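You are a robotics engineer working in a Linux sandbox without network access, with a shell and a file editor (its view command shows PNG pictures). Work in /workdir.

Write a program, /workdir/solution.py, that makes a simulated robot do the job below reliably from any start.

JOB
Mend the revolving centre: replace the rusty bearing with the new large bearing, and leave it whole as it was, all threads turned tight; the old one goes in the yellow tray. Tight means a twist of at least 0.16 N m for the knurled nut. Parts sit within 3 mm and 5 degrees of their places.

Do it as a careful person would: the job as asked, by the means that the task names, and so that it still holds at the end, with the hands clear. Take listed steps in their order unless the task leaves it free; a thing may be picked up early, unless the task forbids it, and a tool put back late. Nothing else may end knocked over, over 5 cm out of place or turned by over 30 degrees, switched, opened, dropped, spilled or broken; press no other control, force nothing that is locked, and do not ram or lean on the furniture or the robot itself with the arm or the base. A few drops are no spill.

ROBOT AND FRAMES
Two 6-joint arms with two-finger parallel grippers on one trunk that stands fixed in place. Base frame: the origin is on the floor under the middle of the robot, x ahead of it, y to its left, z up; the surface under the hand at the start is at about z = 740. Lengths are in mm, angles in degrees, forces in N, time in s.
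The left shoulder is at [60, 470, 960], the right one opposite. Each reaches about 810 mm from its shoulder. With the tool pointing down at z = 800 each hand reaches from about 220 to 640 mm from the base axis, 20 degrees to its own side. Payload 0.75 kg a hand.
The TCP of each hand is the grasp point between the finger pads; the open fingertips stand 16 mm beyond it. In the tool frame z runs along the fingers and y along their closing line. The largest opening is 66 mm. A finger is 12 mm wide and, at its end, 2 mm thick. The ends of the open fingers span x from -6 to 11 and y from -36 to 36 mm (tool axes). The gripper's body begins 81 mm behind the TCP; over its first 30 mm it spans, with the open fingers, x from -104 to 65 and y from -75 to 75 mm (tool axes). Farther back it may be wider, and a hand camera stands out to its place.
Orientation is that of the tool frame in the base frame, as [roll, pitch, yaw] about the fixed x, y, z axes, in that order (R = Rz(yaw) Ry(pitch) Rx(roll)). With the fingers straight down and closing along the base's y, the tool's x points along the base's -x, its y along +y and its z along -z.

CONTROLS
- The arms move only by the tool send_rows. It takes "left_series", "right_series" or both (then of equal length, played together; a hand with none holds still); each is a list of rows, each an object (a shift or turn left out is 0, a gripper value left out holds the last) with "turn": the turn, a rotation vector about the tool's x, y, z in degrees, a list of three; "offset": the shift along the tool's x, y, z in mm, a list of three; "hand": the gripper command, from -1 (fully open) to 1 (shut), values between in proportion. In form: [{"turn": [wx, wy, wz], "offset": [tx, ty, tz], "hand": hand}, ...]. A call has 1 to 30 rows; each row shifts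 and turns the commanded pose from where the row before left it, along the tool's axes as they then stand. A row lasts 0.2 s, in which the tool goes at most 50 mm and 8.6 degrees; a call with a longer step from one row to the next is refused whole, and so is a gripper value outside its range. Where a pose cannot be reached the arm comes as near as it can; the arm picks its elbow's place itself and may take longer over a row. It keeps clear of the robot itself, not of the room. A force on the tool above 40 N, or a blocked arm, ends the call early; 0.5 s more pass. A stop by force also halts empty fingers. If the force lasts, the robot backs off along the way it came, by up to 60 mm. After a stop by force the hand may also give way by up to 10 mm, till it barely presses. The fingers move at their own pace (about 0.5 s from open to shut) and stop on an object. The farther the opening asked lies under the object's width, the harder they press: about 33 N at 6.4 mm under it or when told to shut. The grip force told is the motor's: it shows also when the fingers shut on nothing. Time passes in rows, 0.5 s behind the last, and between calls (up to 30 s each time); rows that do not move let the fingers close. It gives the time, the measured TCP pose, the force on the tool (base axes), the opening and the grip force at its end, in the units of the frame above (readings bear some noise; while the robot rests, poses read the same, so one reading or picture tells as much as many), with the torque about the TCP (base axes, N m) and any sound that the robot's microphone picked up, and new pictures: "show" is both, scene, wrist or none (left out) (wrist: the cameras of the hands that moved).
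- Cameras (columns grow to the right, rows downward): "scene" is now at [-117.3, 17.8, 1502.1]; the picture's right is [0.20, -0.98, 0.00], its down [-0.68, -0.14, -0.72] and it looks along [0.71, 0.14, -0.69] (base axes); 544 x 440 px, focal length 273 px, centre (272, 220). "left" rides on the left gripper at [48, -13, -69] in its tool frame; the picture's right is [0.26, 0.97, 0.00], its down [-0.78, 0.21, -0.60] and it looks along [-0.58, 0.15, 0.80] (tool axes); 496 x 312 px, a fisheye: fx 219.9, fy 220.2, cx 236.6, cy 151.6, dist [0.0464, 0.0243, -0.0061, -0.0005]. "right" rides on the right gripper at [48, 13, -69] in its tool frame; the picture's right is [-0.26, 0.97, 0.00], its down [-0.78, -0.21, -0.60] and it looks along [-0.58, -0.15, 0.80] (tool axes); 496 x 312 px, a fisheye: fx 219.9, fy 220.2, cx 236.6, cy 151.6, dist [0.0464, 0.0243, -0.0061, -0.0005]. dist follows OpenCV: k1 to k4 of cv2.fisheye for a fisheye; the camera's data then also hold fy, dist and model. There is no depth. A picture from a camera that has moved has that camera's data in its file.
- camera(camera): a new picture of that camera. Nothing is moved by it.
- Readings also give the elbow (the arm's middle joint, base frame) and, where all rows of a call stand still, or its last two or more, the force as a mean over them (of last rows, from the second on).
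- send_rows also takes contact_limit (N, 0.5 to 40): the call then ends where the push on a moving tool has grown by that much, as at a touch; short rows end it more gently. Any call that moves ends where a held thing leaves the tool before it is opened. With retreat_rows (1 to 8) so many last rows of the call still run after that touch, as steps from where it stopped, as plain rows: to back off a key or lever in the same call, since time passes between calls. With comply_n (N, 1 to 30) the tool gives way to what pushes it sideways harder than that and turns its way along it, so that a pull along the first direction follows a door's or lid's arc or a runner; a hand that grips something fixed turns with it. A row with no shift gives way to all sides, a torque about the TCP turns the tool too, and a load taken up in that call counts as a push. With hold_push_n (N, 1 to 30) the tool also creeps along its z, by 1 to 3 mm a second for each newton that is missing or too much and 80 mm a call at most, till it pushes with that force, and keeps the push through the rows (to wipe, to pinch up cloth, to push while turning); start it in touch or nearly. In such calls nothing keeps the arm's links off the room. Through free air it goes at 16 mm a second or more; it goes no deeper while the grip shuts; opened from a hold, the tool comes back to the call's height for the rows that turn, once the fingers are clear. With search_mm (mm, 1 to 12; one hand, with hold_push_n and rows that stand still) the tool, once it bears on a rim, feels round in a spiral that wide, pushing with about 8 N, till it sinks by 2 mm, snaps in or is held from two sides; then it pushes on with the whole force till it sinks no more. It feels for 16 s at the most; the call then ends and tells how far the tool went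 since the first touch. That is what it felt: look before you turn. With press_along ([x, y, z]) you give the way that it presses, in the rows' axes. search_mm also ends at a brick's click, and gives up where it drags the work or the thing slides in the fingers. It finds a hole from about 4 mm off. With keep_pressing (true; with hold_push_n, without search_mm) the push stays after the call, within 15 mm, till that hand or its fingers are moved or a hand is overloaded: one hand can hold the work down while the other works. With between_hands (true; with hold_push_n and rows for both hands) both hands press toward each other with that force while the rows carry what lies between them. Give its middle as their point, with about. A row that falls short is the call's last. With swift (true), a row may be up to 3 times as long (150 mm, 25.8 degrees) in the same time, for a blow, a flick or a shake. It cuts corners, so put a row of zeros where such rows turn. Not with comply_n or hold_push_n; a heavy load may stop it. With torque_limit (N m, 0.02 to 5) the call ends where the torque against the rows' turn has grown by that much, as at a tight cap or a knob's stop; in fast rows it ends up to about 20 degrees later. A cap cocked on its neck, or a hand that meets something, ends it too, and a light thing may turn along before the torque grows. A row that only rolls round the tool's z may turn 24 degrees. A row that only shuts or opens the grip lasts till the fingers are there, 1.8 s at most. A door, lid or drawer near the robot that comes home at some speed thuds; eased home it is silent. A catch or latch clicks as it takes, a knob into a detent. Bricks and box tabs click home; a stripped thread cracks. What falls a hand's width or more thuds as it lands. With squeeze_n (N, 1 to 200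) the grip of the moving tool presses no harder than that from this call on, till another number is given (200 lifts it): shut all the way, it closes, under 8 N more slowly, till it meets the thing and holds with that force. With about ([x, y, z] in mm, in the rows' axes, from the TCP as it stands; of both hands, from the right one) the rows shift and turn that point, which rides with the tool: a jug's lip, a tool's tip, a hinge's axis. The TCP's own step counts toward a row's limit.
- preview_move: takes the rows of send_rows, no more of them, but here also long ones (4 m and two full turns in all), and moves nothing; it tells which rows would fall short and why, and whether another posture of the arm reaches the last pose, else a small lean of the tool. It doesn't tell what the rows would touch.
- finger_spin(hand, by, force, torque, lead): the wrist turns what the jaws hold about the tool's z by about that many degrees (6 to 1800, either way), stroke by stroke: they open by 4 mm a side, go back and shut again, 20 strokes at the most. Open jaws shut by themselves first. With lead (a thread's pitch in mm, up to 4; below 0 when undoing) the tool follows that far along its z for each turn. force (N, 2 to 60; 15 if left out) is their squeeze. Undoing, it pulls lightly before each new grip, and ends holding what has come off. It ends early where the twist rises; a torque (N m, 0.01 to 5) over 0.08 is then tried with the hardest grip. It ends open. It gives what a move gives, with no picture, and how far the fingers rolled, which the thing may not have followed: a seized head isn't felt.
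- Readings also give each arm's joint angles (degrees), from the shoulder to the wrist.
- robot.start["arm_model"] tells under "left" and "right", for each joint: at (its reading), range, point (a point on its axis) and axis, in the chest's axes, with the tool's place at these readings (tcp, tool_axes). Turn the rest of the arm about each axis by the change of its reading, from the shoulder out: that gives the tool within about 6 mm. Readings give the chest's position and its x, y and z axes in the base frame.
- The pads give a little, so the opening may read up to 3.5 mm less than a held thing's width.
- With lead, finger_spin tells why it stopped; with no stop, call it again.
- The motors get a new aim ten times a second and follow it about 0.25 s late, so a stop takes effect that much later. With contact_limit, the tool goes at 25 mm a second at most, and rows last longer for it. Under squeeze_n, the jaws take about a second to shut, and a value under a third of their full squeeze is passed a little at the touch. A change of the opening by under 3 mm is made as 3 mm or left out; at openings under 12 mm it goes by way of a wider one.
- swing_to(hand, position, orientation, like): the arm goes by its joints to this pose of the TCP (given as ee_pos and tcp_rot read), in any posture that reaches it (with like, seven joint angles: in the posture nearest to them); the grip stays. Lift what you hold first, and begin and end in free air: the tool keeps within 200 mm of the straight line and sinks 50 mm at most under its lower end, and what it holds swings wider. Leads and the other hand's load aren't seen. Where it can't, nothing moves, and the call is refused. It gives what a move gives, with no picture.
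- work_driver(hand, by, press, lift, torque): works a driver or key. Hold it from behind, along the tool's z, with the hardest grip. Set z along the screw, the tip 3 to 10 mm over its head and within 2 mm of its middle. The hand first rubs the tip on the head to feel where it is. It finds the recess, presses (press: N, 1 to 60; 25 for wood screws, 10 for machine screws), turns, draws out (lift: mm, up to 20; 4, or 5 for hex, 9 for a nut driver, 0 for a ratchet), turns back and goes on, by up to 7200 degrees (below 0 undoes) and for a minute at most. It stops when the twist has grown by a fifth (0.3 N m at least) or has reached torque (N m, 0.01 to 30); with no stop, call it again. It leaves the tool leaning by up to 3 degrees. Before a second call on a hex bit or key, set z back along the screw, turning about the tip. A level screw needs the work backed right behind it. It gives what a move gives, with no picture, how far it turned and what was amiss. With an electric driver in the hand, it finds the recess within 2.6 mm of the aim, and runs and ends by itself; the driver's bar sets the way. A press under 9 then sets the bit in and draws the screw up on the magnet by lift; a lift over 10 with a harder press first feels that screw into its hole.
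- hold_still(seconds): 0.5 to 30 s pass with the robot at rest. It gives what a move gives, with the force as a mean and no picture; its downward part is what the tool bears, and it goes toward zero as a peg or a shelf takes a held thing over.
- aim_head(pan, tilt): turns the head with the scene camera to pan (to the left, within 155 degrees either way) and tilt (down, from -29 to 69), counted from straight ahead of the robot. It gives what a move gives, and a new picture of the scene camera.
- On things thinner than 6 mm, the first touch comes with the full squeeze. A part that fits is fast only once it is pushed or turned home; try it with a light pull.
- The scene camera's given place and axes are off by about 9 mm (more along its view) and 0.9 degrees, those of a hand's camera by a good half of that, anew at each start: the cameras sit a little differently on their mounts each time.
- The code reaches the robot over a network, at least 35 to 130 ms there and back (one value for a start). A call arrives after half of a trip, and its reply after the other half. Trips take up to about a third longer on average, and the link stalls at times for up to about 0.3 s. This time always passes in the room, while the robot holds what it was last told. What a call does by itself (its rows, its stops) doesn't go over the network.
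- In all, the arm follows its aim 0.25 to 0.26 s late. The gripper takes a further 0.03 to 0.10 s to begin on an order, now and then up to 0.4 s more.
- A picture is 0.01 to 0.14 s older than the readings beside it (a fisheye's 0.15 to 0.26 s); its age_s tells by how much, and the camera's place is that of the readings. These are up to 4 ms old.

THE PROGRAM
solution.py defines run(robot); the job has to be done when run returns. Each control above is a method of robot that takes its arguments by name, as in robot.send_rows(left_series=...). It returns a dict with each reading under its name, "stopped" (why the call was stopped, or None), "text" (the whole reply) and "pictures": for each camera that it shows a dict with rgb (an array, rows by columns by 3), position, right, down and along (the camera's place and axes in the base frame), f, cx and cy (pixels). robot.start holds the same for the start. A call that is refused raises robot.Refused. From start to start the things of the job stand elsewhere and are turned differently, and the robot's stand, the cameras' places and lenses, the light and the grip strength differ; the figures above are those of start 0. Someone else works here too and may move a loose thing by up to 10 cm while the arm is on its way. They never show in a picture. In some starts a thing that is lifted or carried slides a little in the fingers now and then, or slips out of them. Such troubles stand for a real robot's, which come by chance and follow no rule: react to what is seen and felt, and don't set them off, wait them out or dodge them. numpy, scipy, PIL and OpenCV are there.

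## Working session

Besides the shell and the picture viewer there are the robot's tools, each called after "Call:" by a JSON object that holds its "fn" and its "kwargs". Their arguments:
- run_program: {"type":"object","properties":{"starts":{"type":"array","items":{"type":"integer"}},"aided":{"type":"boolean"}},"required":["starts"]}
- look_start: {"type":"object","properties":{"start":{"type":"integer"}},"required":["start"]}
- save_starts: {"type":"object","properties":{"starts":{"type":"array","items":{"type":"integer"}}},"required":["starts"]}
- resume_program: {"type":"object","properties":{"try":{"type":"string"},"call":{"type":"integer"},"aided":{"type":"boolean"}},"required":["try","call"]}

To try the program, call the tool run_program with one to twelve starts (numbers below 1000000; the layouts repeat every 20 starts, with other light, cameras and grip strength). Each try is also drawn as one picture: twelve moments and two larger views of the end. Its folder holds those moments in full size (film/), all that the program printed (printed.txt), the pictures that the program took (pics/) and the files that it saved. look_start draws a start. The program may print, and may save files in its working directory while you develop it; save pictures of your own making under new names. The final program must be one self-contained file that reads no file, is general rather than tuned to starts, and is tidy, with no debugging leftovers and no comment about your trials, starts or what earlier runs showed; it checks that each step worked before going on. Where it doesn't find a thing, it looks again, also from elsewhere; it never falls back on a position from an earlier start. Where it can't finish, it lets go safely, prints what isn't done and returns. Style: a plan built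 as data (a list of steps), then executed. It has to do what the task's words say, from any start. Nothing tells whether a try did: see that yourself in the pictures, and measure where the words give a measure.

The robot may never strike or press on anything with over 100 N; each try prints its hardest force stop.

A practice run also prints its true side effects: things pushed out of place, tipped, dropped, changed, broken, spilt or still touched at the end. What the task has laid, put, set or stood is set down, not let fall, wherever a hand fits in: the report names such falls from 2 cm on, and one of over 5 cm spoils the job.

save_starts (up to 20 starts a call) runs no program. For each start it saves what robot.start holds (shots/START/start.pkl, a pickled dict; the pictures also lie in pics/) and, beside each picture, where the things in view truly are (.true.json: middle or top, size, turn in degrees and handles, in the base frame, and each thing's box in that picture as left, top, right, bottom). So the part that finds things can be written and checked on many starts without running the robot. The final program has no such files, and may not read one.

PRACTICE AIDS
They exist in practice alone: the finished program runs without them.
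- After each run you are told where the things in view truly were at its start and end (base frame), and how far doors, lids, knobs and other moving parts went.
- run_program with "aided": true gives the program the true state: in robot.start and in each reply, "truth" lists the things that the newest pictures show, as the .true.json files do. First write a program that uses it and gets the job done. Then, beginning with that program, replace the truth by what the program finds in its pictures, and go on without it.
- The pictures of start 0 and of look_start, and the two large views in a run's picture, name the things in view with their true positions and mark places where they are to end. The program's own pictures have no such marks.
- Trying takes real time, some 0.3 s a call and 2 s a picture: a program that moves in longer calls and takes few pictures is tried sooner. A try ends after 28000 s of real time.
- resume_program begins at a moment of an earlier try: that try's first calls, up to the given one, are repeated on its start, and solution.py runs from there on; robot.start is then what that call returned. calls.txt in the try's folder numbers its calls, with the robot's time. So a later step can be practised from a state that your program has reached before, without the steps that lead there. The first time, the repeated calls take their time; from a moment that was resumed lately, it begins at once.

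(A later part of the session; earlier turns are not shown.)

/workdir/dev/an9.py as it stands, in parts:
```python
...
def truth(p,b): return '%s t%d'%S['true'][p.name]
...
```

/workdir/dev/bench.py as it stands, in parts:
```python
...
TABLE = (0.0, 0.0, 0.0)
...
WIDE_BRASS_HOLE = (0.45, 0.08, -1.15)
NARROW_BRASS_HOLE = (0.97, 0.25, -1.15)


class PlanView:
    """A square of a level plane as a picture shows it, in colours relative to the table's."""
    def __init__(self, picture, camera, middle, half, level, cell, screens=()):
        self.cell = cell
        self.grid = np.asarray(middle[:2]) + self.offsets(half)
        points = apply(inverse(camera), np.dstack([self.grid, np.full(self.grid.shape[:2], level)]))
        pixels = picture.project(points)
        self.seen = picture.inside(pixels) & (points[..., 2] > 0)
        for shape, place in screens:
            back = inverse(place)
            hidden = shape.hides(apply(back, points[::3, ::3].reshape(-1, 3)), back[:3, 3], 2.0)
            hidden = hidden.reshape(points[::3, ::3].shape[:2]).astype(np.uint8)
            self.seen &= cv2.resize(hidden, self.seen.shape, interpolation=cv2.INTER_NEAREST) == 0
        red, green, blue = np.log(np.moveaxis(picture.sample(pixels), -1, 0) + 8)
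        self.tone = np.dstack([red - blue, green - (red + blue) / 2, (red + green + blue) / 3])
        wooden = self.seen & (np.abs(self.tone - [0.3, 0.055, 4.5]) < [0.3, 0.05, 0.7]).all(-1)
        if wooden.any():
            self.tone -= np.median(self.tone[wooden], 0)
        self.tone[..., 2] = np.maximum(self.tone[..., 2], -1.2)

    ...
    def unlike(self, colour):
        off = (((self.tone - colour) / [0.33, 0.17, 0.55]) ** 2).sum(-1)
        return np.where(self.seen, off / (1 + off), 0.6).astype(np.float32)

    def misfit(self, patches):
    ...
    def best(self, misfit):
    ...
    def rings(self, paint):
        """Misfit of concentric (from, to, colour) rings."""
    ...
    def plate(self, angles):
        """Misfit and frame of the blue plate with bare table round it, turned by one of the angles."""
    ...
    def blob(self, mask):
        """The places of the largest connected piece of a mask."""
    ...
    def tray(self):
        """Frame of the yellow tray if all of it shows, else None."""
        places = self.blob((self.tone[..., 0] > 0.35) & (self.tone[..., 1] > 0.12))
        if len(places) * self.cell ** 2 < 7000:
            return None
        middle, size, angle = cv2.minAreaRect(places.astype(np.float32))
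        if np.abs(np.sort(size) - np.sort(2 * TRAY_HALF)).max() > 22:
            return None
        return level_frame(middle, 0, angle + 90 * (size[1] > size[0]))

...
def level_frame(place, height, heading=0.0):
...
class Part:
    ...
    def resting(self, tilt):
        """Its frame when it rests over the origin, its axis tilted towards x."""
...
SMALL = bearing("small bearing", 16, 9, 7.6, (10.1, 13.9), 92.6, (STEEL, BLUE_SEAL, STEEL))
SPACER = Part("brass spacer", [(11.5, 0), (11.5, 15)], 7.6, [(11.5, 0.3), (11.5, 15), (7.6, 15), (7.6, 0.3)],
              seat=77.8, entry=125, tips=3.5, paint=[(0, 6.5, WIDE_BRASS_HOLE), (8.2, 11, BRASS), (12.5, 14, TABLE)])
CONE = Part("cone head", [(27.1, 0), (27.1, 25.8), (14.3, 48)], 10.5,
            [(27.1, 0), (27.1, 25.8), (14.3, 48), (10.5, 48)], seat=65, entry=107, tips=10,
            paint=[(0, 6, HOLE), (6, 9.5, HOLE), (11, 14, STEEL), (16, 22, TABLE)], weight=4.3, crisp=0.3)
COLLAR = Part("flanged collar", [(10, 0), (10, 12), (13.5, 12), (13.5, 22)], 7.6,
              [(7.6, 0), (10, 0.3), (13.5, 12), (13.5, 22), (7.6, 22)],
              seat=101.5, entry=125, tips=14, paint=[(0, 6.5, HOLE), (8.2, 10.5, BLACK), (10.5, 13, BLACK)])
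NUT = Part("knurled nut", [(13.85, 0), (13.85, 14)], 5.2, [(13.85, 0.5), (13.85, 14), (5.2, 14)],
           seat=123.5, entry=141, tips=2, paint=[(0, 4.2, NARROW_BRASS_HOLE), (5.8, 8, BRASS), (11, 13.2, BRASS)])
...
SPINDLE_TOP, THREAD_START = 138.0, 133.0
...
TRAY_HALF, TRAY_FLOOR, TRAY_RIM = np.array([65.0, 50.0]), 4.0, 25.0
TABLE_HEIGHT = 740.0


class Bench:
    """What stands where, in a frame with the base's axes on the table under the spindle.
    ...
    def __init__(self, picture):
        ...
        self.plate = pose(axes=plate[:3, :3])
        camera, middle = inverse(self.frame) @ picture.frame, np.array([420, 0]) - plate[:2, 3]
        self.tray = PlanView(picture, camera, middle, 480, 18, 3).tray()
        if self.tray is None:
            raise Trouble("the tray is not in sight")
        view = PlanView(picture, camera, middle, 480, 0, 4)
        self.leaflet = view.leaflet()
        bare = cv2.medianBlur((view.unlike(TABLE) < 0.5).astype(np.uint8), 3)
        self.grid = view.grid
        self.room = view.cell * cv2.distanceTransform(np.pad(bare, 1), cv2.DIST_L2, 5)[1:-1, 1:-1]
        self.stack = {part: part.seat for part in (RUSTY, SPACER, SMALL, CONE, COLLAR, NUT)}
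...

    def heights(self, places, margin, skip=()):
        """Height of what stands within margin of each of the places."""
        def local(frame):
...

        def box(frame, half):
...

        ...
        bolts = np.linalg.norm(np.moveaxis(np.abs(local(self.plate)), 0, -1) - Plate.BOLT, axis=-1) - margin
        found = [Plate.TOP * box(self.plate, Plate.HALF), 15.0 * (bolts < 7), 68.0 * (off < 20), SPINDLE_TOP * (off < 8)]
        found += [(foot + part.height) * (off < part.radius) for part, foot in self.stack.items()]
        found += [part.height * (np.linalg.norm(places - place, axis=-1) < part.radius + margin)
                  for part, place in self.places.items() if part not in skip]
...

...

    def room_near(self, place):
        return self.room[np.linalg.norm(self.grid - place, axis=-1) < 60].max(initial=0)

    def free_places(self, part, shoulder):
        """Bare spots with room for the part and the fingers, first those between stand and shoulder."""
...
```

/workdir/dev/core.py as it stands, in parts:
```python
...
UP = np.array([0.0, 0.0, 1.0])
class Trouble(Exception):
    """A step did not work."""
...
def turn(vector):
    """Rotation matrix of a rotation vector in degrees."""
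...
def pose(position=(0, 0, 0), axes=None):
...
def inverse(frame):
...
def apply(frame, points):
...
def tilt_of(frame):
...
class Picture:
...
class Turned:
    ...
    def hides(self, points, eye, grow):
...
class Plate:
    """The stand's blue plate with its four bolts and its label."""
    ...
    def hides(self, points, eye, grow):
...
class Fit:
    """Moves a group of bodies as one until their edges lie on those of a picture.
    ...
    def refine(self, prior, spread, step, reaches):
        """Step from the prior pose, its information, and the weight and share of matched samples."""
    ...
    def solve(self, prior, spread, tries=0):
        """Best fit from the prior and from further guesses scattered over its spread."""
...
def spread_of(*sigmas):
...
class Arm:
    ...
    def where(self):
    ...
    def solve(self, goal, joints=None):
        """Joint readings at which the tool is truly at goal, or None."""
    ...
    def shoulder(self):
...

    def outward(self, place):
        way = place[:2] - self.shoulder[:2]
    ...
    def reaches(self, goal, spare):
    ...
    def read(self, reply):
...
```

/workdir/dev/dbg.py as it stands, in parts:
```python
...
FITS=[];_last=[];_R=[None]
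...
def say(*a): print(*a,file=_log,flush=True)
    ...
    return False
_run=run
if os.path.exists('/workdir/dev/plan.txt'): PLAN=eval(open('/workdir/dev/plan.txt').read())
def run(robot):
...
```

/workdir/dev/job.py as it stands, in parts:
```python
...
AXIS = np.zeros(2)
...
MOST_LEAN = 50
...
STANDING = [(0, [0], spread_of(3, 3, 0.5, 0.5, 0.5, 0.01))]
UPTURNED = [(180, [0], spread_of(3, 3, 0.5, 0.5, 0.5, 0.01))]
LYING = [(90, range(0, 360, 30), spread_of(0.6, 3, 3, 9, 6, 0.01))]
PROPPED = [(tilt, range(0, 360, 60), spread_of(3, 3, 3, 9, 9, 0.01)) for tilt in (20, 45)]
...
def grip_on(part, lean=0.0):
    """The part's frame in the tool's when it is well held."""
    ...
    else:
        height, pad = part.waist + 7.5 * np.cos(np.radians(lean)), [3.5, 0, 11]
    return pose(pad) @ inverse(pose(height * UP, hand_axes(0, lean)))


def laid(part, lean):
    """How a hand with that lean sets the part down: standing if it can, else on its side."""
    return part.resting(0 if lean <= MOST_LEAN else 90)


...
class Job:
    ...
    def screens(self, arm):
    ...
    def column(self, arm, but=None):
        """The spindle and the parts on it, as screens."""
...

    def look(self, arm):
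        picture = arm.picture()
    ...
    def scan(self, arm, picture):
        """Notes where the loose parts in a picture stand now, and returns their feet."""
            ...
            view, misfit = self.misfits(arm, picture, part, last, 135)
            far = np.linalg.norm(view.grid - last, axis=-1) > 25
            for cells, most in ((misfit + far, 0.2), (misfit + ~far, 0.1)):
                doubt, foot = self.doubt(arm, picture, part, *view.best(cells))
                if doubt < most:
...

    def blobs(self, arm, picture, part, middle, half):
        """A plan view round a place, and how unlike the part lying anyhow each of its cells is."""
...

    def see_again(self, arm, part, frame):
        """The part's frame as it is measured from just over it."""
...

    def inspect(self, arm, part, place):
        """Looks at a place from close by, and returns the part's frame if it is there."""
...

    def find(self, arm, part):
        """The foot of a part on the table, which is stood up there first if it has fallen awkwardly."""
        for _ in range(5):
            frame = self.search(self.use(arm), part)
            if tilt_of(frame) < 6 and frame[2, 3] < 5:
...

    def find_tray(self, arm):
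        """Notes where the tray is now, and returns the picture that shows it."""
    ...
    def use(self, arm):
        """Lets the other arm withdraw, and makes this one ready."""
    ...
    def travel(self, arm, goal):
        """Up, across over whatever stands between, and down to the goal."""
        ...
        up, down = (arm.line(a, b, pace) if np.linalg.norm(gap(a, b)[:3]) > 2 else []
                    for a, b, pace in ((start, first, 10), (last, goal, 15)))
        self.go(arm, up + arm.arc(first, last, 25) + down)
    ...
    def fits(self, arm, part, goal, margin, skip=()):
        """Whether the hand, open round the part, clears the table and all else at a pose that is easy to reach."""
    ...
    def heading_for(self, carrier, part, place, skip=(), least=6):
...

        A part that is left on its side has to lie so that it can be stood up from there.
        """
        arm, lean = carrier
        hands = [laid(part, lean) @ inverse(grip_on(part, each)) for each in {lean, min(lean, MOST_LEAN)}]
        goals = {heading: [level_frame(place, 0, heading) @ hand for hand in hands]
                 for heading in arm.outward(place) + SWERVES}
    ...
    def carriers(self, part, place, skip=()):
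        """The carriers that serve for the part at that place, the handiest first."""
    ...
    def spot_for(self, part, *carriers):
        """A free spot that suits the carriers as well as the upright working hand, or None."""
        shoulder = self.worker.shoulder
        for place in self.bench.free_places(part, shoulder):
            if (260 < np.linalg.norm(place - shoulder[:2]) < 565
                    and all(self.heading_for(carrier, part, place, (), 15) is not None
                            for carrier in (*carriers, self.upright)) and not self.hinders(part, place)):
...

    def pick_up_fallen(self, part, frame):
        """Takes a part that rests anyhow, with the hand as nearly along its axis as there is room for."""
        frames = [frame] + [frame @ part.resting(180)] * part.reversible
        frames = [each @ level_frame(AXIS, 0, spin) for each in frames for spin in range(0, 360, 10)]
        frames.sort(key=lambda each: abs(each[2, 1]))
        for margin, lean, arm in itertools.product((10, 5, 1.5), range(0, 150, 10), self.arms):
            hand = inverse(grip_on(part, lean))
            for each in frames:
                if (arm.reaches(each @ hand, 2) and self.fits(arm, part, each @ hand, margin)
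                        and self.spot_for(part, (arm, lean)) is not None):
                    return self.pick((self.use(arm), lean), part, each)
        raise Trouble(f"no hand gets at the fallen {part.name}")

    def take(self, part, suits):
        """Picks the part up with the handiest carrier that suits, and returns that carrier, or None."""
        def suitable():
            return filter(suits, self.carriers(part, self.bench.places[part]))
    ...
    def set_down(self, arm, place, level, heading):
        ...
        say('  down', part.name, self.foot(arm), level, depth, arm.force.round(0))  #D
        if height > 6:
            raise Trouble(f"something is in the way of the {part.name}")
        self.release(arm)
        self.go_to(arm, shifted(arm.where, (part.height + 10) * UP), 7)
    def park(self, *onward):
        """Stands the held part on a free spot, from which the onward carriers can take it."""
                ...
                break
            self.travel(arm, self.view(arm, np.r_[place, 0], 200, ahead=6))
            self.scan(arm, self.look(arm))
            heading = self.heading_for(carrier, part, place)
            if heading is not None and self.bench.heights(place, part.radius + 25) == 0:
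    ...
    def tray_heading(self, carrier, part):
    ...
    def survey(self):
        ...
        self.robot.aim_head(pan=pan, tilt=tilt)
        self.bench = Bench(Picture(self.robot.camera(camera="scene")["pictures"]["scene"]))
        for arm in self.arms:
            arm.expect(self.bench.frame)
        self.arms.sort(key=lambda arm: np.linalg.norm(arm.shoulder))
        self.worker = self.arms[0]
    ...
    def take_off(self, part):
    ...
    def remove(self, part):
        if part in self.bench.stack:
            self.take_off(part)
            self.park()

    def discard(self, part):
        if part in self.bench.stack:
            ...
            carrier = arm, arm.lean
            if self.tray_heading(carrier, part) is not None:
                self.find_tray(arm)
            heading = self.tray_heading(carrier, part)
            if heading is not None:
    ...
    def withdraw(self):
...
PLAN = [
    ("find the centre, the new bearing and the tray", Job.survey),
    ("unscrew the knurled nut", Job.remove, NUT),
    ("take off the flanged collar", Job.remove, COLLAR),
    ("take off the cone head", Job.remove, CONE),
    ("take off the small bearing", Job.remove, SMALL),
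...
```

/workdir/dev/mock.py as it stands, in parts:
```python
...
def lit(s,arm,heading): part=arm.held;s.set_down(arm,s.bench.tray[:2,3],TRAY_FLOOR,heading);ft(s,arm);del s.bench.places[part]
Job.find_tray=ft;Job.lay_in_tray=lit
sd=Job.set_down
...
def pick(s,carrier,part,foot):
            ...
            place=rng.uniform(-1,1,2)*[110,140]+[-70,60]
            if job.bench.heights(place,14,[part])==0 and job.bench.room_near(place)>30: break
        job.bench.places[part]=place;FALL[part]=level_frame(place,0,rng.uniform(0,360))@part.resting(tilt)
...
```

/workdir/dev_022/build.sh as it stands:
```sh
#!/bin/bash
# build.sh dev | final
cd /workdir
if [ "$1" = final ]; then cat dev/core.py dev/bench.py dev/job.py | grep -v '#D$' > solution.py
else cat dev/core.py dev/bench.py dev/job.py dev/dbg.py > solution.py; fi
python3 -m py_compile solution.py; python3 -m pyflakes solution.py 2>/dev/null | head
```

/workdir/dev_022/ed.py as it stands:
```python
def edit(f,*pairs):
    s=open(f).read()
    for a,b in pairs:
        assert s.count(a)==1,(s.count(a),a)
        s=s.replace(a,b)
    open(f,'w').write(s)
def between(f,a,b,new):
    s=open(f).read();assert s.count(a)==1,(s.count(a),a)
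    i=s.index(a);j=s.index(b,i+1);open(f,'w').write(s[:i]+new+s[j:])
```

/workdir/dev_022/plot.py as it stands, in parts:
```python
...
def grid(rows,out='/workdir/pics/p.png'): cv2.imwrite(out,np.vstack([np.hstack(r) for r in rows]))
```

```bash
cd /workdir && cat > /tmp/e.py <<'E'
exec(open('/workdir/dev/ed.py').read())
B='/workdir/dev/bench.py';J='/workdir/dev/job.py'
edit(B,
('''NARROW_BRASS_HOLE = (0.97, 0.25, -1.15)
''','''NARROW_BRASS_HOLE = (0.97, 0.25, -1.15)
COLOUR_SPREAD = (0.33, 0.17, 0.55)
'''),
('''        off = (((self.tone - colour) / [0.33, 0.17, 0.55]) ** 2).sum(-1)
        return np.where(self.seen, off / (1 + off), 0.6).astype(np.float32)
''','''        off = (((self.tone - colour) / COLOUR_SPREAD) ** 2).sum(-1)
        return np.where(self.seen, off / (1 + off), 0.6).astype(np.float32)

    def wooden(self):
        return self.unlike(TABLE) < 0.3

    def yellow(self):
        return (self.tone[..., 0] > 0.35) & (self.tone[..., 1] > 0.12)

    def within(self, reach, place):
        return np.linalg.norm(self.grid - place, axis=-1) < reach
'''),
('''self.blob((self.tone[..., 0] > 0.35) & (self.tone[..., 1] > 0.12))''','''self.blob(self.yellow())'''),
('''        wooden = self.seen & (np.abs(self.tone - [0.3, 0.055, 4.5]) < [0.3, 0.05, 0.7]).all(-1)
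        if wooden.any():
            self.tone -= np.median(self.tone[wooden], 0)
''','''        table = self.seen & (np.abs(self.tone - [0.3, 0.055, 4.5]) < [0.3, 0.05, 0.7]).all(-1)
        if table.any():
            self.tone -= np.median(self.tone[table], 0)
'''),
('''TABLE_HEIGHT = 740.0
''','''TABLE_HEIGHT = 740.0
TRUNK_FRONT, TRUNK_TOP = 168.0, 95.0
'''),
('''        camera, middle = inverse(self.frame) @ picture.frame, np.array([420, 0]) - plate[:2, 3]
        self.tray = PlanView(picture, camera, middle, 480, 18, 3).tray()
''','''        self.tray = self.overview(picture, 18, 3).tray()
'''),
('''        view = PlanView(picture, camera, middle, 480, 0, 4)
''','''        self.first = view = self.overview(picture, 0, 4)
'''),
('''        self.grid = view.grid
        self.room =''','''        self.grid = view.grid
        self.room ='''),
('''    def heights(self, places, margin, skip=()):
''','''    def overview(self, picture, level, cell):
        return PlanView(picture, inverse(self.frame) @ picture.frame, [420, 0] - self.frame[:2, 3], 480, level, cell)

    def changes(self, picture, lost):
        """Places where a picture from the head differs from the first, those that no other part explains first."""
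        view, eye = self.overview(picture, 0, 4), picture.frame[:3, 3] - self.frame[:3, 3]
        change = np.linalg.norm((view.tone - self.first.tone) / COLOUR_SPREAD, axis=-1) * view.seen
        change = cv2.GaussianBlur(change, (0, 0), 1.5)
        peaks = (change == cv2.dilate(change, np.ones((11, 11)))) & (change > 0.3)
        peaks &= self.heights(self.grid, 0, self.places) < 30
        points = np.c_[self.grid[peaks], np.zeros(peaks.sum())]
        known = [(CONE.outline, height * UP) for height in (65, 95)]
        known += [(part.outline, np.r_[place, 0]) for part, place in self.places.items() if part is not lost]
        explained = np.any([shape.hides(points - spot, eye - spot, 6) for shape, spot in known], 0)
        say('    changes', *[(p[:2], round(c, 2), e) for p, c, e in zip(points, change[peaks].tolist(), explained.tolist())])  #D
        return points[np.lexsort((-change[peaks], explained)), :2]

    def heights(self, places, margin, skip=()):
'''),
('''        found = [Plate.TOP * box(self.plate, Plate.HALF), 15.0 * (bolts < 7), 68.0 * (off < 20), SPINDLE_TOP * (off < 8)]
''','''        found = [Plate.TOP * box(self.plate, Plate.HALF), 15.0 * (bolts < 7), 68.0 * (off < 20),
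                 SPINDLE_TOP * (off < 8), TRUNK_TOP * (places[..., 0] + self.frame[0, 3] < TRUNK_FRONT + margin)]
'''),
('''    def room_near(self, place):
        return self.room[np.linalg.norm(self.grid - place, axis=-1) < 60].max(initial=0)
''','''    def block(self, place):
        """Notes that something unknown stands at a place."""
        self.room = np.minimum(self.room, np.linalg.norm(self.grid - place, axis=-1) - 20)
'''))
edit(J,
('spread_of(0.6, 3, 3, 9, 6, 0.01)','spread_of(0.6, 3, 3, 9, 1, 0.01)'),
('''        height, pad = part.waist + 7.5 * np.cos(np.radians(lean)), [3.5, 0, 11]
''','''        height, pad = np.clip(part.waist, 9.5 * (lean == MOST_LEAN), part.height - 8 * (lean > 120)), [3.5, 0, 11]
'''),
('''def laid(part, lean):
    """How a hand with that lean sets the part down: standing if it can, else on its side."""
    return part.resting(0 if lean <= MOST_LEAN else 90)
''','''def least_tilt(lean):
    """How a hand with that lean against a part's axis sets it down: standing, on its side or on its head."""
    return 90 * int(np.ceil((lean - MOST_LEAN) / 90))


def laid(part, lean):
    return part.resting(least_tilt(lean))
'''),
('''        A part that is left on its side has to lie so that it can be stood up from there.
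''','''        A part that is not left standing has to lie so that it can be turned further up from there.
'''),
('''        hands = [laid(part, lean) @ inverse(grip_on(part, each)) for each in {lean, min(lean, MOST_LEAN)}]
''','''        onward = least_tilt(lean) + MOST_LEAN - 90 if lean > MOST_LEAN else lean
        hands = [laid(part, lean) @ inverse(grip_on(part, each)) for each in {lean, onward}]
'''),
('''            far = np.linalg.norm(view.grid - last, axis=-1) > 25
            for cells, most in ((misfit + far, 0.2), (misfit + ~far, 0.1)):
''','''            near = view.within(25, last)
            for cells, most in ((misfit + ~near, 0.23), (misfit + near, 0.14)):
'''),
('''        arm, lean = carrier
        hand = inverse(grip_on(part, lean))
        arm.open_to''','''        arm, lean = carrier
        hand = inverse(grip_on(part, lean))
        self.use(arm).open_to'''),
('''for a, b, pace in ((start, first, 10), (last, goal, 15)))''','''for a, b, pace in ((start, first, 14), (last, goal, 15)))'''),
('''        if height > 6:
            raise''','''        if height > 6:
            self.bench.block(place)
            raise'''),
('''        if part in self.bench.stack:
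            self.take_off(part)
        for _ in range(4):''','''        if part in self.bench.stack:
            arm, _ = next(self.carriers(part, self.bench.tray[:2, 3], ["tray"]), self.upright)
            self.find_tray(self.use(arm))
            self.take_off(part)
        for _ in range(4):'''),
('''            if self.tray_heading(carrier, part) is not None:
                self.find_tray(arm)
''','''            if (self.tray_heading(carrier, part) is not None
                    and len(self.strays(arm, self.bench.tray[:2, 3], TRAY_FLOOR, PlanView.yellow)) > 40):
                self.find_tray(arm)
'''),
('''            self.travel(arm, self.view(arm, np.r_[place, 0], 200, ahead=6))
            self.scan(arm, self.look(arm))
''','''            strays = self.strays(arm, place, 0, PlanView.wooden)
            if len(strays) > 12:
                self.bench.block(strays.mean(0))
                continue
'''),
('''    def find_tray(self, arm):''','''    def strays(self, arm, place, level, ground):
        """Looks at the place for the held part from low down, and returns the cells that are not bare ground."""
        radius = arm.held.radius
        self.travel(arm, self.view(arm, np.r_[place, level], 120 + 2.5 * radius, ahead=6))
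        picture = self.look(arm)
        self.scan(arm, picture)
        view = PlanView(picture, arm.camera(), place, 140, level, 2.0, self.screens(arm))
        say('    strays', (view.seen & view.within(radius + 20, place) & ~ground(view)).sum(), (view.seen & view.within(radius + 20, place)).sum())  #D
        return view.grid[view.seen & view.within(radius + 20, place) & ~ground(view)]

    def find_tray(self, arm):'''))
between(J,'    def blobs(self','    def see_again(','''    def blob(self, arm, picture, part, place):
        """Where near a place the part seems to lie anyhow, or None."""
        view = PlanView(picture, arm.camera(), place, 100, 0.8 * part.height, 1.0, self.screens(arm))
        misfit = np.minimum(view.rings(part.paint), view.rings(part.patch) + 0.1)
        misfit, place = view.best(misfit + ~view.within(35, place) + (self.bench.heights(view.grid, 0, [part]) > 15))
        say('    blob', part.name, '%.2f' % misfit, place)  #D
        return place if misfit < 0.5 else None

    def see_anyhow(self, arm, picture, part, place, foot):
        """The frame of a part that may have fallen anyhow at a place, or None.

        foot is where the part seems to stand on the table, if it does.
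        """
        camera, centre = inverse(arm.camera()), pose(part.height / 2 * UP)
        fit = Fit(picture, [(part.shape, inverse(centre))], self.screens(arm) + self.column(arm))
        standing, least = None, part.crisp + 0.07
        if foot is not None:
            standing = pose(foot)
            least = max(least, fit.refine(camera @ standing @ centre, 0.01 * np.eye(6), np.zeros(6), [2])[3] + 0.07)
        if least > 0.8:
            return standing
        ground = self.bench.heights(place, 0, [part])
        crowded = self.bench.heights(place, part.radius + 4, [part]) > 0
        rests = STANDING + LYING + UPTURNED * (not part.reversible) + PROPPED * int(crowded)
        found = max((fit.solve(camera @ level_frame(place, ground, heading) @ part.resting(tilt) @ centre, spread, 2)
                     for tilt, headings, spread in rests for heading in headings),
                    key=lambda found: found.share * (found.weight > 20))
        frame = arm.camera() @ found.frame @ inverse(centre)
        FITS.append((fit, found))  #D
        say('    anyhow', part.name, '%.2f least %.2f' % (found.share, least), (frame @ centre)[:3, 3] - centre[:3, 3], 't%.0f' % tilt_of(frame), truth(part, self.bench))  #D
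        if found.share < least or (foot is not None and tilt_of(frame) < 10 and frame[2, 3] < 6):
            return standing
        return frame

''')
between(J,'    def inspect(self','    def find(self','''    def inspect(self, arm, part, place, fallen):
        """Looks at a place from close by, and returns the part's frame if it stands there, or lies fallen."""
        for _ in range(3):
            self.travel(arm, self.view(arm, np.r_[place, part.height], 140, next(self.swerves)))
            picture = self.look(arm)
            foot = self.scan(arm, picture).get(part)
            spot = foot[:2] if foot is not None else self.blob(arm, picture, part, place) if fallen else None
            if spot is None:
                break
            if np.linalg.norm(spot - place) < (25 if foot is not None else 15):
                return self.see_anyhow(arm, picture, part, spot, foot)
            place = spot
        return None

    def suspects(self, part):
        """Places where a lost part may lie: where the head sees something new, then where it cannot see."""
        self.withdraw()
        yield from self.bench.changes(self.overlook(), part)[:10]
        yield self.bench.places[part]
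        for off, angle in itertools.product((70, 130), (0, 45, -45)):
            yield turn([0, 0, angle])[:2, 0] * off

    def search(self, arm, part):
        """The part's frame: looks where it was last seen, then wherever else it may be."""
        frame = self.inspect(self.use(arm), part, self.bench.places[part], False)
        for place in self.suspects(part) if frame is None else ():
            say('    search', part.name, place, truth(part, self.bench))  #D
            nearest = min(self.arms, key=lambda other: other.distance(place) - 150 * (other is arm))
            frame = self.inspect(self.use(nearest), part, place, True)
            if frame is not None:
                break
        if frame is None:
            raise Trouble(f"the {part.name} is not to be found")
        self.bench.places[part] = apply(frame, part.height / 2 * UP)[:2]
        return frame

''')
between(J,'    def pick_up_fallen(','    def take(self','''    def pick_up_fallen(self, part, frame):
        """Takes a part that rests anyhow, with a lean of the hand that lets it be turned up as far as may be."""
        frames = [frame] + [frame @ part.resting(180)] * part.reversible
        frames = [each @ level_frame(AXIS, 0, np.degrees(np.arctan2(each[2, 1], each[2, 0])) + spin)
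                  for each in frames for spin in range(0, 360, 10)]
        frames.sort(key=lambda each: abs(each[2, 1]))
        for leans in (range(0, 51, 10), (90, 80, 100, 70, 110, 60, 120, 140, 130), (180, 165, 150)):
            for margin, lean, arm in itertools.product((10, 5, 1.5), leans, self.arms):
                hand = inverse(grip_on(part, lean))
                each = next((each for each in frames
                             if arm.reaches(each @ hand, 2) and self.fits(arm, part, each @ hand, margin)), None)
                if each is not None and self.spot_for(part, (arm, lean)) is not None:
                    return self.pick((arm, lean), part, each)
        raise Trouble(f"no hand gets at the fallen {part.name}")

''')
edit(J,
('frame = self.search(self.use(arm), part)','frame = self.search(arm, part)'),
('''        self.bench = Bench(Picture(self.robot.camera(camera="scene")["pictures"]["scene"]))
''','''        self.bench = Bench(self.overlook())
'''),
('''    def look(self, arm):''','''    def overlook(self):
        return Picture(self.robot.camera(camera="scene")["pictures"]["scene"])

    def look(self, arm):'''),
('''        shoulder = self.worker.shoulder
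        for place in self.bench.free_places(part, shoulder):
            if (260 < np.linalg.norm(place - shoulder[:2]) < 565
''','''        for place in self.bench.free_places(part, self.worker.shoulder):
            if (260 < self.worker.distance(place) < 565
'''),
('key=lambda arm: np.linalg.norm(arm.shoulder))','key=lambda arm: arm.distance(AXIS))'))
edit('/workdir/dev/core.py',('''    def outward(self, place):''','''    def distance(self, place):
        return np.linalg.norm(place[:2] - self.shoulder[:2])

    def outward(self, place):'''))
edit('/workdir/dev/mock.py',('Job.find_tray=ft;','Job.strays=lambda s,arm,place,level,g:s.travel(arm,s.view(arm,np.r_[place,level],120+2.5*arm.held.radius,ahead=6)) or [];Job.find_tray=ft;'),
 ("job.bench.room_near(place)>30","job.bench.room[np.linalg.norm(job.bench.grid-place,axis=-1)<60].max()>30"))
E
python3 /tmp/e.py && rm dev/faults.txt && bash dev/build.sh dev && (python3 dev/mock.py $(seq 20 29) > /tmp/m1.txt 2>&1 & python3 dev/mock.py $(seq 30 39) > /tmp/m2.txt 2>&1; wait; cat /tmp/m1.txt /tmp/m2.txt | sed -E 's/(knu|fla|con|sma|bra)>[lr]\[[^]]*\] ?//g' | cut -c1-250)
```

```text
20 t832 cpu13 elbow24 j5 32 rus>l[-168 -104] PICK rus r lean0 j45 [-0. 79.] rus>r[ -78 -252] PICK lar l lean27 j45 [-0. 46.] lar>l[-88 184]
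21 t668 cpu6 elbow25 j5 27 rus>l[ -92 -120] PICK lar l lean9 j45 [ 2. 67.] lar>l[-190   64]
22 t714 cpu6 elbow25 j5 31 rus>l[-138  -63] PICK lar l lean30 j45 [-22.  50.] lar>l[-10 196]
23 t665 cpu5 elbow25 j5 26 rus>l[-151 -155] PICK lar l lean3 j45 [-0. 74.] lar>l[ 30 126]
24 t612 cpu8 elbow25 j5 27 rus>l[ -53 -187]
25 t796 cpu9 elbow24 j5 30 rus>l[-220  -30] PICK rus r lean0 j45 [-0. 72.] rus>r[-148 -194] PICK lar l lean24 j45 [-12.  53.] lar>l[-188   82]
26 t792 cpu7 elbow24 j5 33 rus>l[-142  -72] PICK rus r lean0 j45 [-0. 72.] rus>r[  15 -182]
27 t750 cpu7 elbow24 j5 29 rus>l[-114  -72] PICK rus r lean0 j45 [-0. 79.] rus>r[-107 -270]
28 t685 cpu9 elbow24 j5 26 rus>l[-156 -102] PICK rus r lean0 j45 [-0. 79.] rus>r[ -20 -332]
29 t783 cpu11 elbow24 j5 31 rus>r[-146    8] PICK rus r lean3 j45 [-0. 56.] rus>r[ -88 -315]
30 t694 cpu9 elbow24 j5 27 rus>l[-106  -94] PICK rus r lean0 j45 [-0. 76.] rus>r[  16 -275]
31 t820 cpu7 elbow24 j5 34 rus>l[-130  -50] PICK rus r lean0 j45 [-0. 60.] rus>r[ 128 -253] PICK lar r lean0 j45 [-0. 72.] lar>r[-130  -50]
32 t692 cpu6 elbow25 j5 29 rus>l[-102 -133] PICK lar l lean15 j45 [-0. 60.] lar>l[-92 176]
33 t686 cpu12 elbow24 j5 28 rus>l[-140 -162] PICK rus r lean0 j45 [-0. 58.] rus>r[   6 -320]
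34 t767 cpu6 elbow24 j5 31 rus>l[-182  -26] PICK rus r lean0 j45 [-0. 78.] rus>r[ -65 -268]
35 t618 cpu7 elbow25 j5 27 rus>l[ -44 -194]
36 t763 cpu6 elbow24 j5 29 rus>l[-106  -74] PICK rus r lean27 j45 [-0. 41.] rus>r[  94 -244]
37 t759 cpu6 elbow24 j5 30 rus>l[-114  -60] PICK rus r lean0 j45 [-0. 62.] rus>r[ -48 -180]
38 t683 cpu10 elbow24 j5 27 rus>l[-120 -106] PICK rus r lean0 j45 [-0. 78.] rus>r[  -2 -258]
39 t705 cpu17 elbow24 j5 26 rus>l[-194  -74] PICK rus r lean0 j45 [-0. 77.] rus>r[  62 -255]
```

```bash
cd /workdir && cat > /tmp/e.py <<'E'
exec(open('/workdir/dev/ed.py').read())
J='/workdir/dev/job.py'
between(J,'    def suspects(self','    def find(self','''    def suspects(self, part, last):
        """Places where a lost part may lie: where the head sees something new, then where it cannot see."""
        self.withdraw()
        hidden = [turn([0, 0, angle])[:2, 0] * off for off in (70, 130) for angle in (0, 45, -45)]
        places = np.array([*self.bench.changes(self.overlook(), part)[:10], last, *hidden])
        return places[self.bench.heights(places, 0, self.bench.places) < 30]

    def search(self, arm, part):
        """The part's frame: looks where it was last seen, then wherever else it may be."""
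        last = self.bench.places[part]
        frame = self.inspect(self.use(arm), part, last, False)
        for place in self.suspects(part, last) if frame is None else ():
            say('    search', part.name, place, truth(part, self.bench))  #D
            self.bench.places[part] = place
            nearest = min(self.arms, key=lambda other: other.distance(place) - 150 * (other is arm))
            frame = self.inspect(self.use(nearest), part, place, True)
            if frame is not None:
                break
        if frame is None:
            self.bench.places[part] = last
            raise Trouble(f"the {part.name} is not to be found")
        self.bench.places[part] = apply(frame, part.height / 2 * UP)[:2]
        return frame

''')
edit('/workdir/dev/dbg.py',('_run=run\n','''def knock(job,part,tilt):
    global least_tilt
    arm=job.worker;keep=least_tilt
    frame=job.search(arm,part)
    for lean,t in ((45,90),(135,180))[:tilt//90]:
        fr=[frame@level_frame(AXIS,0,np.degrees(np.arctan2(frame[2,1],frame[2,0]))+s) for s in range(0,360,10)];fr.sort(key=lambda e:abs(e[2,1]))
        hand=inverse(grip_on(part,lean));least_tilt=lambda l:t
        try:
            each=next(e for m in (10,5,2) for e in fr if arm.reaches(e@hand,2) and job.fits(arm,part,e@hand,m))
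            job.pick((arm,lean),part,each);r=job.release;got=[]
            job.release=lambda a:(got.append(a.where@a.hold),r(a))
            job.park();del job.release
        except StopIteration: say('KNOCK impossible',part.name,t);return
        finally: least_tilt=keep
        frame=got[0];say('KNOCKED',part.name,t)
def stand(job,part):
    job.find(job.worker,part);say('STOOD',part.name,truth(part,job.bench))
_run=run
'''))
E
python3 /tmp/e.py; cat > dev/plan.txt <<'E'
PLAN[:3]+[("knock",knock,COLLAR,180),("stand",stand,COLLAR),("knock",knock,NUT,90),("stand",stand,NUT),PLAN[3],("knock",knock,CONE,90),("stand",stand,CONE)]+PLAN[4:6]+[("knock",knock,SPACER,90),("stand",stand,SPACER),("knock",knock,SMALL,90),("stand",stand,SMALL)]
E
bash dev/build.sh dev
```

```text
(no output)
```

Call:
{"fn": "run_program", "kwargs": {"starts": [100,104,109,112], "aided": true}}

```text
start 100: the program crashed; ended at 422 s after 238 calls; force stops 0; side effects: none; picture: runs/024_start100/film.png
truly, at the start (base frame, mm): large bearing middle [541.0, 14.0, 745.0], turned 93.0 degrees; cone head middle [530.0, 140.0, 829.0], turned -90.0 degrees; flanged collar middle [530.0, 140.0, 852.0], turned -90.0 degrees; knurled nut middle [530.0, 140.0, 871.0], turned -90.0 degrees; scrap tray top [451.0, -113.0, 744.0], turned -55.0 degrees; yellow tray middle [451.0, -113.0, 752.0], turned -55.0 degrees; leaflet middle [713.0, 226.0, 873.0], turned -96.0 degrees
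truly, at the end (base frame, mm): large bearing middle [541.0, 14.0, 745.0], turned 93.0 degrees; cone head middle [530.0, 140.0, 829.0], turned -90.0 degrees; flanged collar middle [393.0, 153.0, 751.0], turned -175.0 degrees; knurled nut middle [429.0, 216.0, 747.0], turned 51.0 degrees; scrap tray top [451.0, -113.0, 744.0], turned -55.0 degrees
knock: there is no free spot for the flanged collar
knock: there is no free spot for the flanged collar
knock: there is no free spot for the flanged collar
knock: there is no free spot for the flanged collar
not done: knock; stand; knock; stand; take off the cone head; knock; stand; take off the small bearing; take off the brass spacer; knock; stand; knock; stand
Traceback (most recent call last):
  File "solution.py", line 2028, in run
    finally: flush();R.save()
                     ~~~~~~^^
  File "solution.py", line 1939, in save
    def save(s): pickle.dump(dict(log=s.log,shots=s.shots,start=s.start,marks=s.marks,C=s.C),open('log.pkl','wb'))
                 ~~~~~~~~~~~^^^^^^^^^^^^^^^^^^^^^^^^^^^^^^^^^^^^^^^^^^^^^^^^^^^^^^^^^^^^^^^^^^^^^^^^^^^^^^^^^^^^^^
_pickle.PicklingError: Can't pickle <class '<run_path>.PlanView'>: import of module '<run_path>' failed

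start 104: the program crashed; ended at 298 s after 176 calls; force stops 0; side effects: centre collar is still touched; picture: runs/024_start104/film.png
truly, at the start (base frame, mm): large bearing middle [364.0, 157.0, 745.0], turned -43.0 degrees; cone head middle [430.0, 140.0, 829.0], turned -90.0 degrees; flanged collar middle [430.0, 140.0, 852.0], turned -90.0 degrees; knurled nut middle [430.0, 140.0, 871.0], turned -90.0 degrees; scrap tray top [374.0, -47.0, 744.0], turned -109.0 degrees; yellow tray middle [374.0, -47.0, 752.0], turned -109.0 degrees; leaflet middle [741.0, 22.0, 873.0], turned -101.0 degrees
truly, at the end (base frame, mm): large bearing middle [364.0, 157.0, 745.0], turned -43.0 degrees; cone head middle [430.0, 140.0, 829.0], turned -90.0 degrees; flanged collar middle [590.0, 258.0, 801.0], turned -123.0 degrees; knurled nut middle [341.0, 229.0, 747.0], turned 179.0 degrees; scrap tray top [374.0, -47.0, 744.0], turned -109.0 degrees; leaflet middle [741.0, 22.0, 873.0], turned -101.0 degrees; yellow tray middle [374.0, -47.0, 752.0], turned -109.0 degrees
knock: there is no free spot for the flanged collar
recover: there is no free spot for the flanged collar
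recover: there is no free spot for the flanged collar
recover: there is no free spot for the flanged collar
f worked(job, action, *things):
       ~~~~~~^^^^^^^^^^^^^^^^^^^^^^
  File "solution.py", line 1886, in worked
    action(job, *things)
    ~~~~~~^^^^^^^^^^^^^^
  File "solution.py", line 2007, in knock
    frame=job.search(arm,part)
  File "solution.py", line 1301, in search
    last = self.bench.places[part]
           ~~~~~~~~~~~~~~~~~^^^^^^
KeyError: <<run_path>.Part object at 0x7f7177c6c170>

Traceback (most recent call last):
  File "solution.py", line 2028, in run
    finally: flush();R.save()
                     ~~~~~~^^
  File "solution.py", line 1939, in save
    def save(s): pickle.dump(dict(log=s.log,shots=s.shots,start=s.start,marks=s.marks,C=s.C),open('log.pkl','wb'))
                 ~~~~~~~~~~~^^^^^^^^^^^^^^^^^^^^^^^^^^^^^^^^^^^^^^^^^^^^^^^^^^^^^^^^^^^^^^^^^^^^^^^^^^^^^^^^^^^^^^
_pickle.PicklingError: Can't pickle <class '<run_path>.PlanView'>: import of module '<run_path>' failed

start 109: the program crashed; ended at 416 s after 226 calls; force stops 0; side effects: none; picture: runs/024_start109/film.png
truly, at the start (base frame, mm): large bearing middle [354.0, -43.0, 745.0], turned -97.0 degrees; cone head middle [430.0, -10.0, 829.0], turned -90.0 degrees; flanged collar middle [430.0, -10.0, 852.0], turned -90.0 degrees; knurled nut middle [430.0, -10.0, 871.0], turned -90.0 degrees; scrap tray top [341.0, -328.0, 744.0], turned -106.0 degrees; yellow tray middle [341.0, -328.0, 752.0], turned -106.0 degrees
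truly, at the end (base frame, mm): large bearing middle [354.0, -43.0, 745.0], turned -97.0 degrees; cone head middle [430.0, -10.0, 829.0], turned -90.0 degrees; flanged collar middle [396.0, -131.0, 751.0], turned -178.0 degrees; knurled nut middle [337.0, -95.0, 747.0], turned 176.0 degrees; scrap tray top [341.0, -328.0, 744.0], turned -106.0 degrees; yellow tray middle [341.0, -328.0, 752.0], turned -106.0 degrees
knock: there is no free spot for the flanged collar
knock: there is no free spot for the flanged collar
knock: there is no free spot for the flanged collar
knock: there is no free spot for the flanged collar
not done: knock; stand; knock; stand; take off the cone head; knock; stand; take off the small bearing; take off the brass spacer; knock; stand; knock; stand
Traceback (most recent call last):
  File "solution.py", line 2028, in run
    finally: flush();R.save()
                     ~~~~~~^^
  File "solution.py", line 1939, in save
    def save(s): pickle.dump(dict(log=s.log,shots=s.shots,start=s.start,marks=s.marks,C=s.C),open('log.pkl','wb'))
                 ~~~~~~~~~~~^^^^^^^^^^^^^^^^^^^^^^^^^^^^^^^^^^^^^^^^^^^^^^^^^^^^^^^^^^^^^^^^^^^^^^^^^^^^^^^^^^^^^^
_pickle.PicklingError: Can't pickle <class '<run_path>.PlanView'>: import of module '<run_path>' failed

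start 112: the program crashed; ended at 421 s after 229 calls; force stops 0; side effects: none; picture: runs/024_start112/film.png
truly, at the start (base frame, mm): large bearing middle [552.0, 65.0, 745.0], turned -41.0 degrees; cone head middle [530.0, 190.0, 829.0], turned -90.0 degrees; flanged collar middle [530.0, 190.0, 852.0], turned -90.0 degrees; knurled nut middle [530.0, 190.0, 871.0], turned -90.0 degrees; scrap tray top [426.0, 53.0, 744.0], turned 6.0 degrees; yellow tray middle [426.0, 53.0, 752.0], turned 6.0 degrees
truly, at the end (base frame, mm): large bearing middle [552.0, 65.0, 745.0], turned -41.0 degrees; cone head middle [530.0, 190.0, 829.0], turned -90.0 degrees; flanged collar middle [426.0, 303.0, 751.0], turned 152.0 degrees; knurled nut middle [414.0, 237.0, 747.0], turned -10.0 degrees; scrap tray top [426.0, 53.0, 744.0], turned 6.0 degrees
knock: there is no free spot for the flanged collar
knock: there is no free spot for the flanged collar
knock: there is no free spot for the flanged collar
knock: there is no free spot for the flanged collar
not done: knock; stand; knock; stand; take off the cone head; knock; stand; take off the small bearing; take off the brass spacer; knock; stand; knock; stand
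Traceback (most recent call last):
  File "solution.py", line 2028, in run
    finally: flush();R.save()
                     ~~~~~~^^
  File "solution.py", line 1939, in save
    def save(s): pickle.dump(dict(log=s.log,shots=s.shots,start=s.start,marks=s.marks,C=s.C),open('log.pkl','wb'))
                 ~~~~~~~~~~~^^^^^^^^^^^^^^^^^^^^^^^^^^^^^^^^^^^^^^^^^^^^^^^^^^^^^^^^^^^^^^^^^^^^^^^^^^^^^^^^^^^^^^
_pickle.PicklingError: Can't pickle <class '<run_path>.PlanView'>: import of module '<run_path>' failed
```

```bash
cd /workdir && grep -v "scan\|twist\|turn \|held" runs/024_start104/log.txt | tail -42 | head -28 | cut -c1-150; grep -h strays runs/024_start1{00,09,12}/log.txt | tr '\n' ';'; python3 dev/mont.py $(ls runs/024_start104/v*.jpg | tail -12 | head -2) -c 2 -s 0.7
```

```text
    strays 48 712
   v24 call 151 t238
    strays 40 701
TROUBLE recover there is no free spot for the flanged collar
   v25 call 154 t242
    strays 50 710
   v26 call 157 t251
    strays 65 720
   v27 call 160 t256
    strays 52 709
   v28 call 163 t262
    strays 63 719
TROUBLE recover there is no free spot for the flanged collar
   v29 call 166 t272
    strays 42 707
   v30 call 170 t284
    strays 63 719
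   v31 call 173 t290
    strays 54 712
   v32 call 176 t298
    strays 61 722
TROUBLE recover there is no free spot for the flanged collar
Traceback (most recent call last):
  File "solution.py", line 2025, in run
    try: _run(R)
         ~~~~^^^
  File "solution.py", line 1906, in run
    if not carry_out(job, *step):
```

View /workdir/pics/m.png

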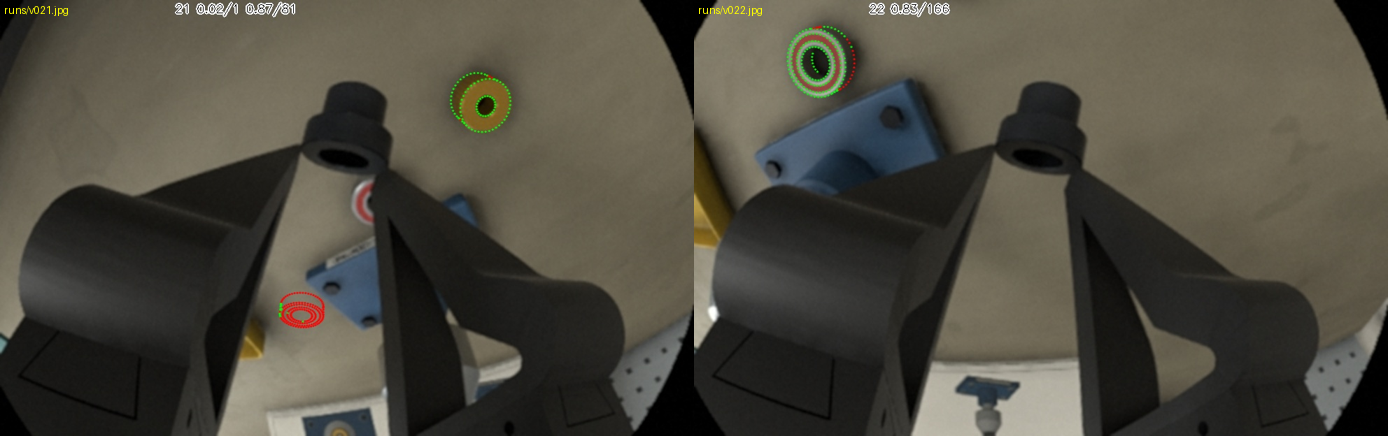

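```bash
cd /workdir && cat > /tmp/e.py <<'E'
exec(open('/workdir/dev/ed.py').read())
B='/workdir/dev/bench.py';J='/workdir/dev/job.py'
edit(B,('self.first = view = self.overview(picture, 0, 4)','view = self.overview(picture, 0, 4)'),('self.grid = view.grid\n','self.grid, self.tone = view.grid, view.tone\n'),('self.first.tone','self.tone'))
edit(J,('''        say('    strays', (view.seen & view.within(radius + 20, place) & ~ground(view)).sum(), (view.seen & view.within(radius + 20, place)).sum())  #D
        return view.grid[view.seen & view.within(radius + 20, place) & ~ground(view)]
''','''        near = view.within(radius + 20, place) & (cv2.erode(view.seen.astype(np.uint8), np.ones((9, 9))) > 0)
        say('    strays', (near & ~ground(view)).sum(), near.sum())  #D
        return view.grid[near & ~ground(view)]
'''),
('''        for _ in range(4):
            place = self.spot_for(part, carrier, *onward)''','''        for attempt in range(5):
            place = self.spot_for(part, carrier, *onward)'''),
('if len(strays) > 12:','if len(strays) > 12 and attempt < 3:'))
edit('/workdir/dev/dbg.py',('least_tilt=lambda l:t','least_tilt=lambda l:t if l==lean else keep(l)'))
E
python3 /tmp/e.py; bash dev/build.sh dev
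```

```text
(no output)
```

Call:
{"fn": "run_program", "kwargs": {"starts": [100,104,109,112], "aided": true}}

```text
start 100: the program ran to its end; ended at 408 s after 231 calls; force stops 0; side effects: none; picture: runs/025_start100/film.png
truly, at the start (base frame, mm): large bearing middle [541.0, 14.0, 745.0], turned 93.0 degrees; cone head middle [530.0, 140.0, 829.0], turned -90.0 degrees; flanged collar middle [530.0, 140.0, 852.0], turned -90.0 degrees; knurled nut middle [530.0, 140.0, 871.0], turned -90.0 degrees; scrap tray top [451.0, -113.0, 744.0], turned -55.0 degrees; yellow tray middle [451.0, -113.0, 752.0], turned -55.0 degrees; leaflet middle [713.0, 226.0, 873.0], turned -96.0 degrees
truly, at the end (base frame, mm): large bearing middle [541.0, 14.0, 745.0], turned 93.0 degrees; cone head middle [530.0, 140.0, 829.0], turned -90.0 degrees; flanged collar middle [395.0, 154.0, 751.0], turned -178.0 degrees; knurled nut middle [426.0, 216.0, 747.0], turned 51.0 degrees; scrap tray top [451.0, -113.0, 744.0], turned -55.0 degrees
knock: there is no free spot for the flanged collar
knock: there is no free spot for the flanged collar
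knock: there is no free spot for the flanged collar
knock: there is no free spot for the flanged collar
not done: knock; stand; knock; stand; take off the cone head; knock; stand; take off the small bearing; take off the brass spacer; knock; stand; knock; stand

start 104: the program ran to its end; ended at 418 s after 230 calls; force stops 0; side effects: none; picture: runs/025_start104/film.png
truly, at the start (base frame, mm): large bearing middle [364.0, 157.0, 745.0], turned -43.0 degrees; cone head middle [430.0, 140.0, 829.0], turned -90.0 degrees; flanged collar middle [430.0, 140.0, 852.0], turned -90.0 degrees; knurled nut middle [430.0, 140.0, 871.0], turned -90.0 degrees; scrap tray top [374.0, -47.0, 744.0], turned -109.0 degrees; yellow tray middle [374.0, -47.0, 752.0], turned -109.0 degrees; leaflet middle [741.0, 22.0, 873.0], turned -101.0 degrees
truly, at the end (base frame, mm): large bearing middle [364.0, 157.0, 745.0], turned -43.0 degrees; cone head middle [430.0, 140.0, 829.0], turned -90.0 degrees; flanged collar middle [291.0, 184.0, 751.0], turned 100.0 degrees; knurled nut middle [342.0, 229.0, 747.0], turned 179.0 degrees; scrap tray top [374.0, -47.0, 744.0], turned -109.0 degrees
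knock: there is no free spot for the flanged collar
knock: there is no free spot for the flanged collar
knock: there is no free spot for the flanged collar
knock: there is no free spot for the flanged collar
not done: knock; stand; knock; stand; take off the cone head; knock; stand; take off the small bearing; take off the brass spacer; knock; stand; knock; stand

start 109: the program ran to its end; ended at 416 s after 226 calls; force stops 0; side effects: none; picture: runs/025_start109/film.png
truly, at the start (base frame, mm): large bearing middle [354.0, -43.0, 745.0], turned -97.0 degrees; cone head middle [430.0, -10.0, 829.0], turned -90.0 degrees; flanged collar middle [430.0, -10.0, 852.0], turned -90.0 degrees; knurled nut middle [430.0, -10.0, 871.0], turned -90.0 degrees; scrap tray top [341.0, -328.0, 744.0], turned -106.0 degrees; yellow tray middle [341.0, -328.0, 752.0], turned -106.0 degrees
truly, at the end (base frame, mm): large bearing middle [354.0, -43.0, 745.0], turned -97.0 degrees; cone head middle [430.0, -10.0, 829.0], turned -90.0 degrees; flanged collar middle [396.0, -133.0, 751.0], turned -179.0 degrees; knurled nut middle [337.0, -97.0, 747.0], turned -174.0 degrees; scrap tray top [341.0, -328.0, 744.0], turned -106.0 degrees; yellow tray middle [341.0, -328.0, 752.0], turned -106.0 degrees
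knock: there is no free spot for the flanged collar
knock: there is no free spot for the flanged collar
knock: there is no free spot for the flanged collar
knock: there is no free spot for the flanged collar
not done: knock; stand; knock; stand; take off the cone head; knock; stand; take off the small bearing; take off the brass spacer; knock; stand; knock; stand

start 112: the program ran to its end; ended at 439 s after 238 calls; force stops 0; side effects: none; picture: runs/025_start112/film.png
truly, at the start (base frame, mm): large bearing middle [552.0, 65.0, 745.0], turned -41.0 degrees; cone head middle [530.0, 190.0, 829.0], turned -90.0 degrees; flanged collar middle [530.0, 190.0, 852.0], turned -90.0 degrees; knurled nut middle [530.0, 190.0, 871.0], turned -90.0 degrees; scrap tray top [426.0, 53.0, 744.0], turned 6.0 degrees; yellow tray middle [426.0, 53.0, 752.0], turned 6.0 degrees
truly, at the end (base frame, mm): large bearing middle [552.0, 65.0, 745.0], turned -41.0 degrees; cone head middle [530.0, 190.0, 829.0], turned -90.0 degrees; flanged collar middle [427.0, 304.0, 751.0], turned 150.0 degrees; knurled nut middle [414.0, 239.0, 747.0], turned -10.0 degrees; scrap tray top [426.0, 53.0, 744.0], turned 6.0 degrees
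knock: there is no free spot for the flanged collar
knock: there is no free spot for the flanged collar
knock: there is no free spot for the flanged collar
knock: there is no free spot for the flanged collar
not done: knock; stand; knock; stand; take off the cone head; knock; stand; take off the small bearing; take off the brass spacer; knock; stand; knock; stand
```

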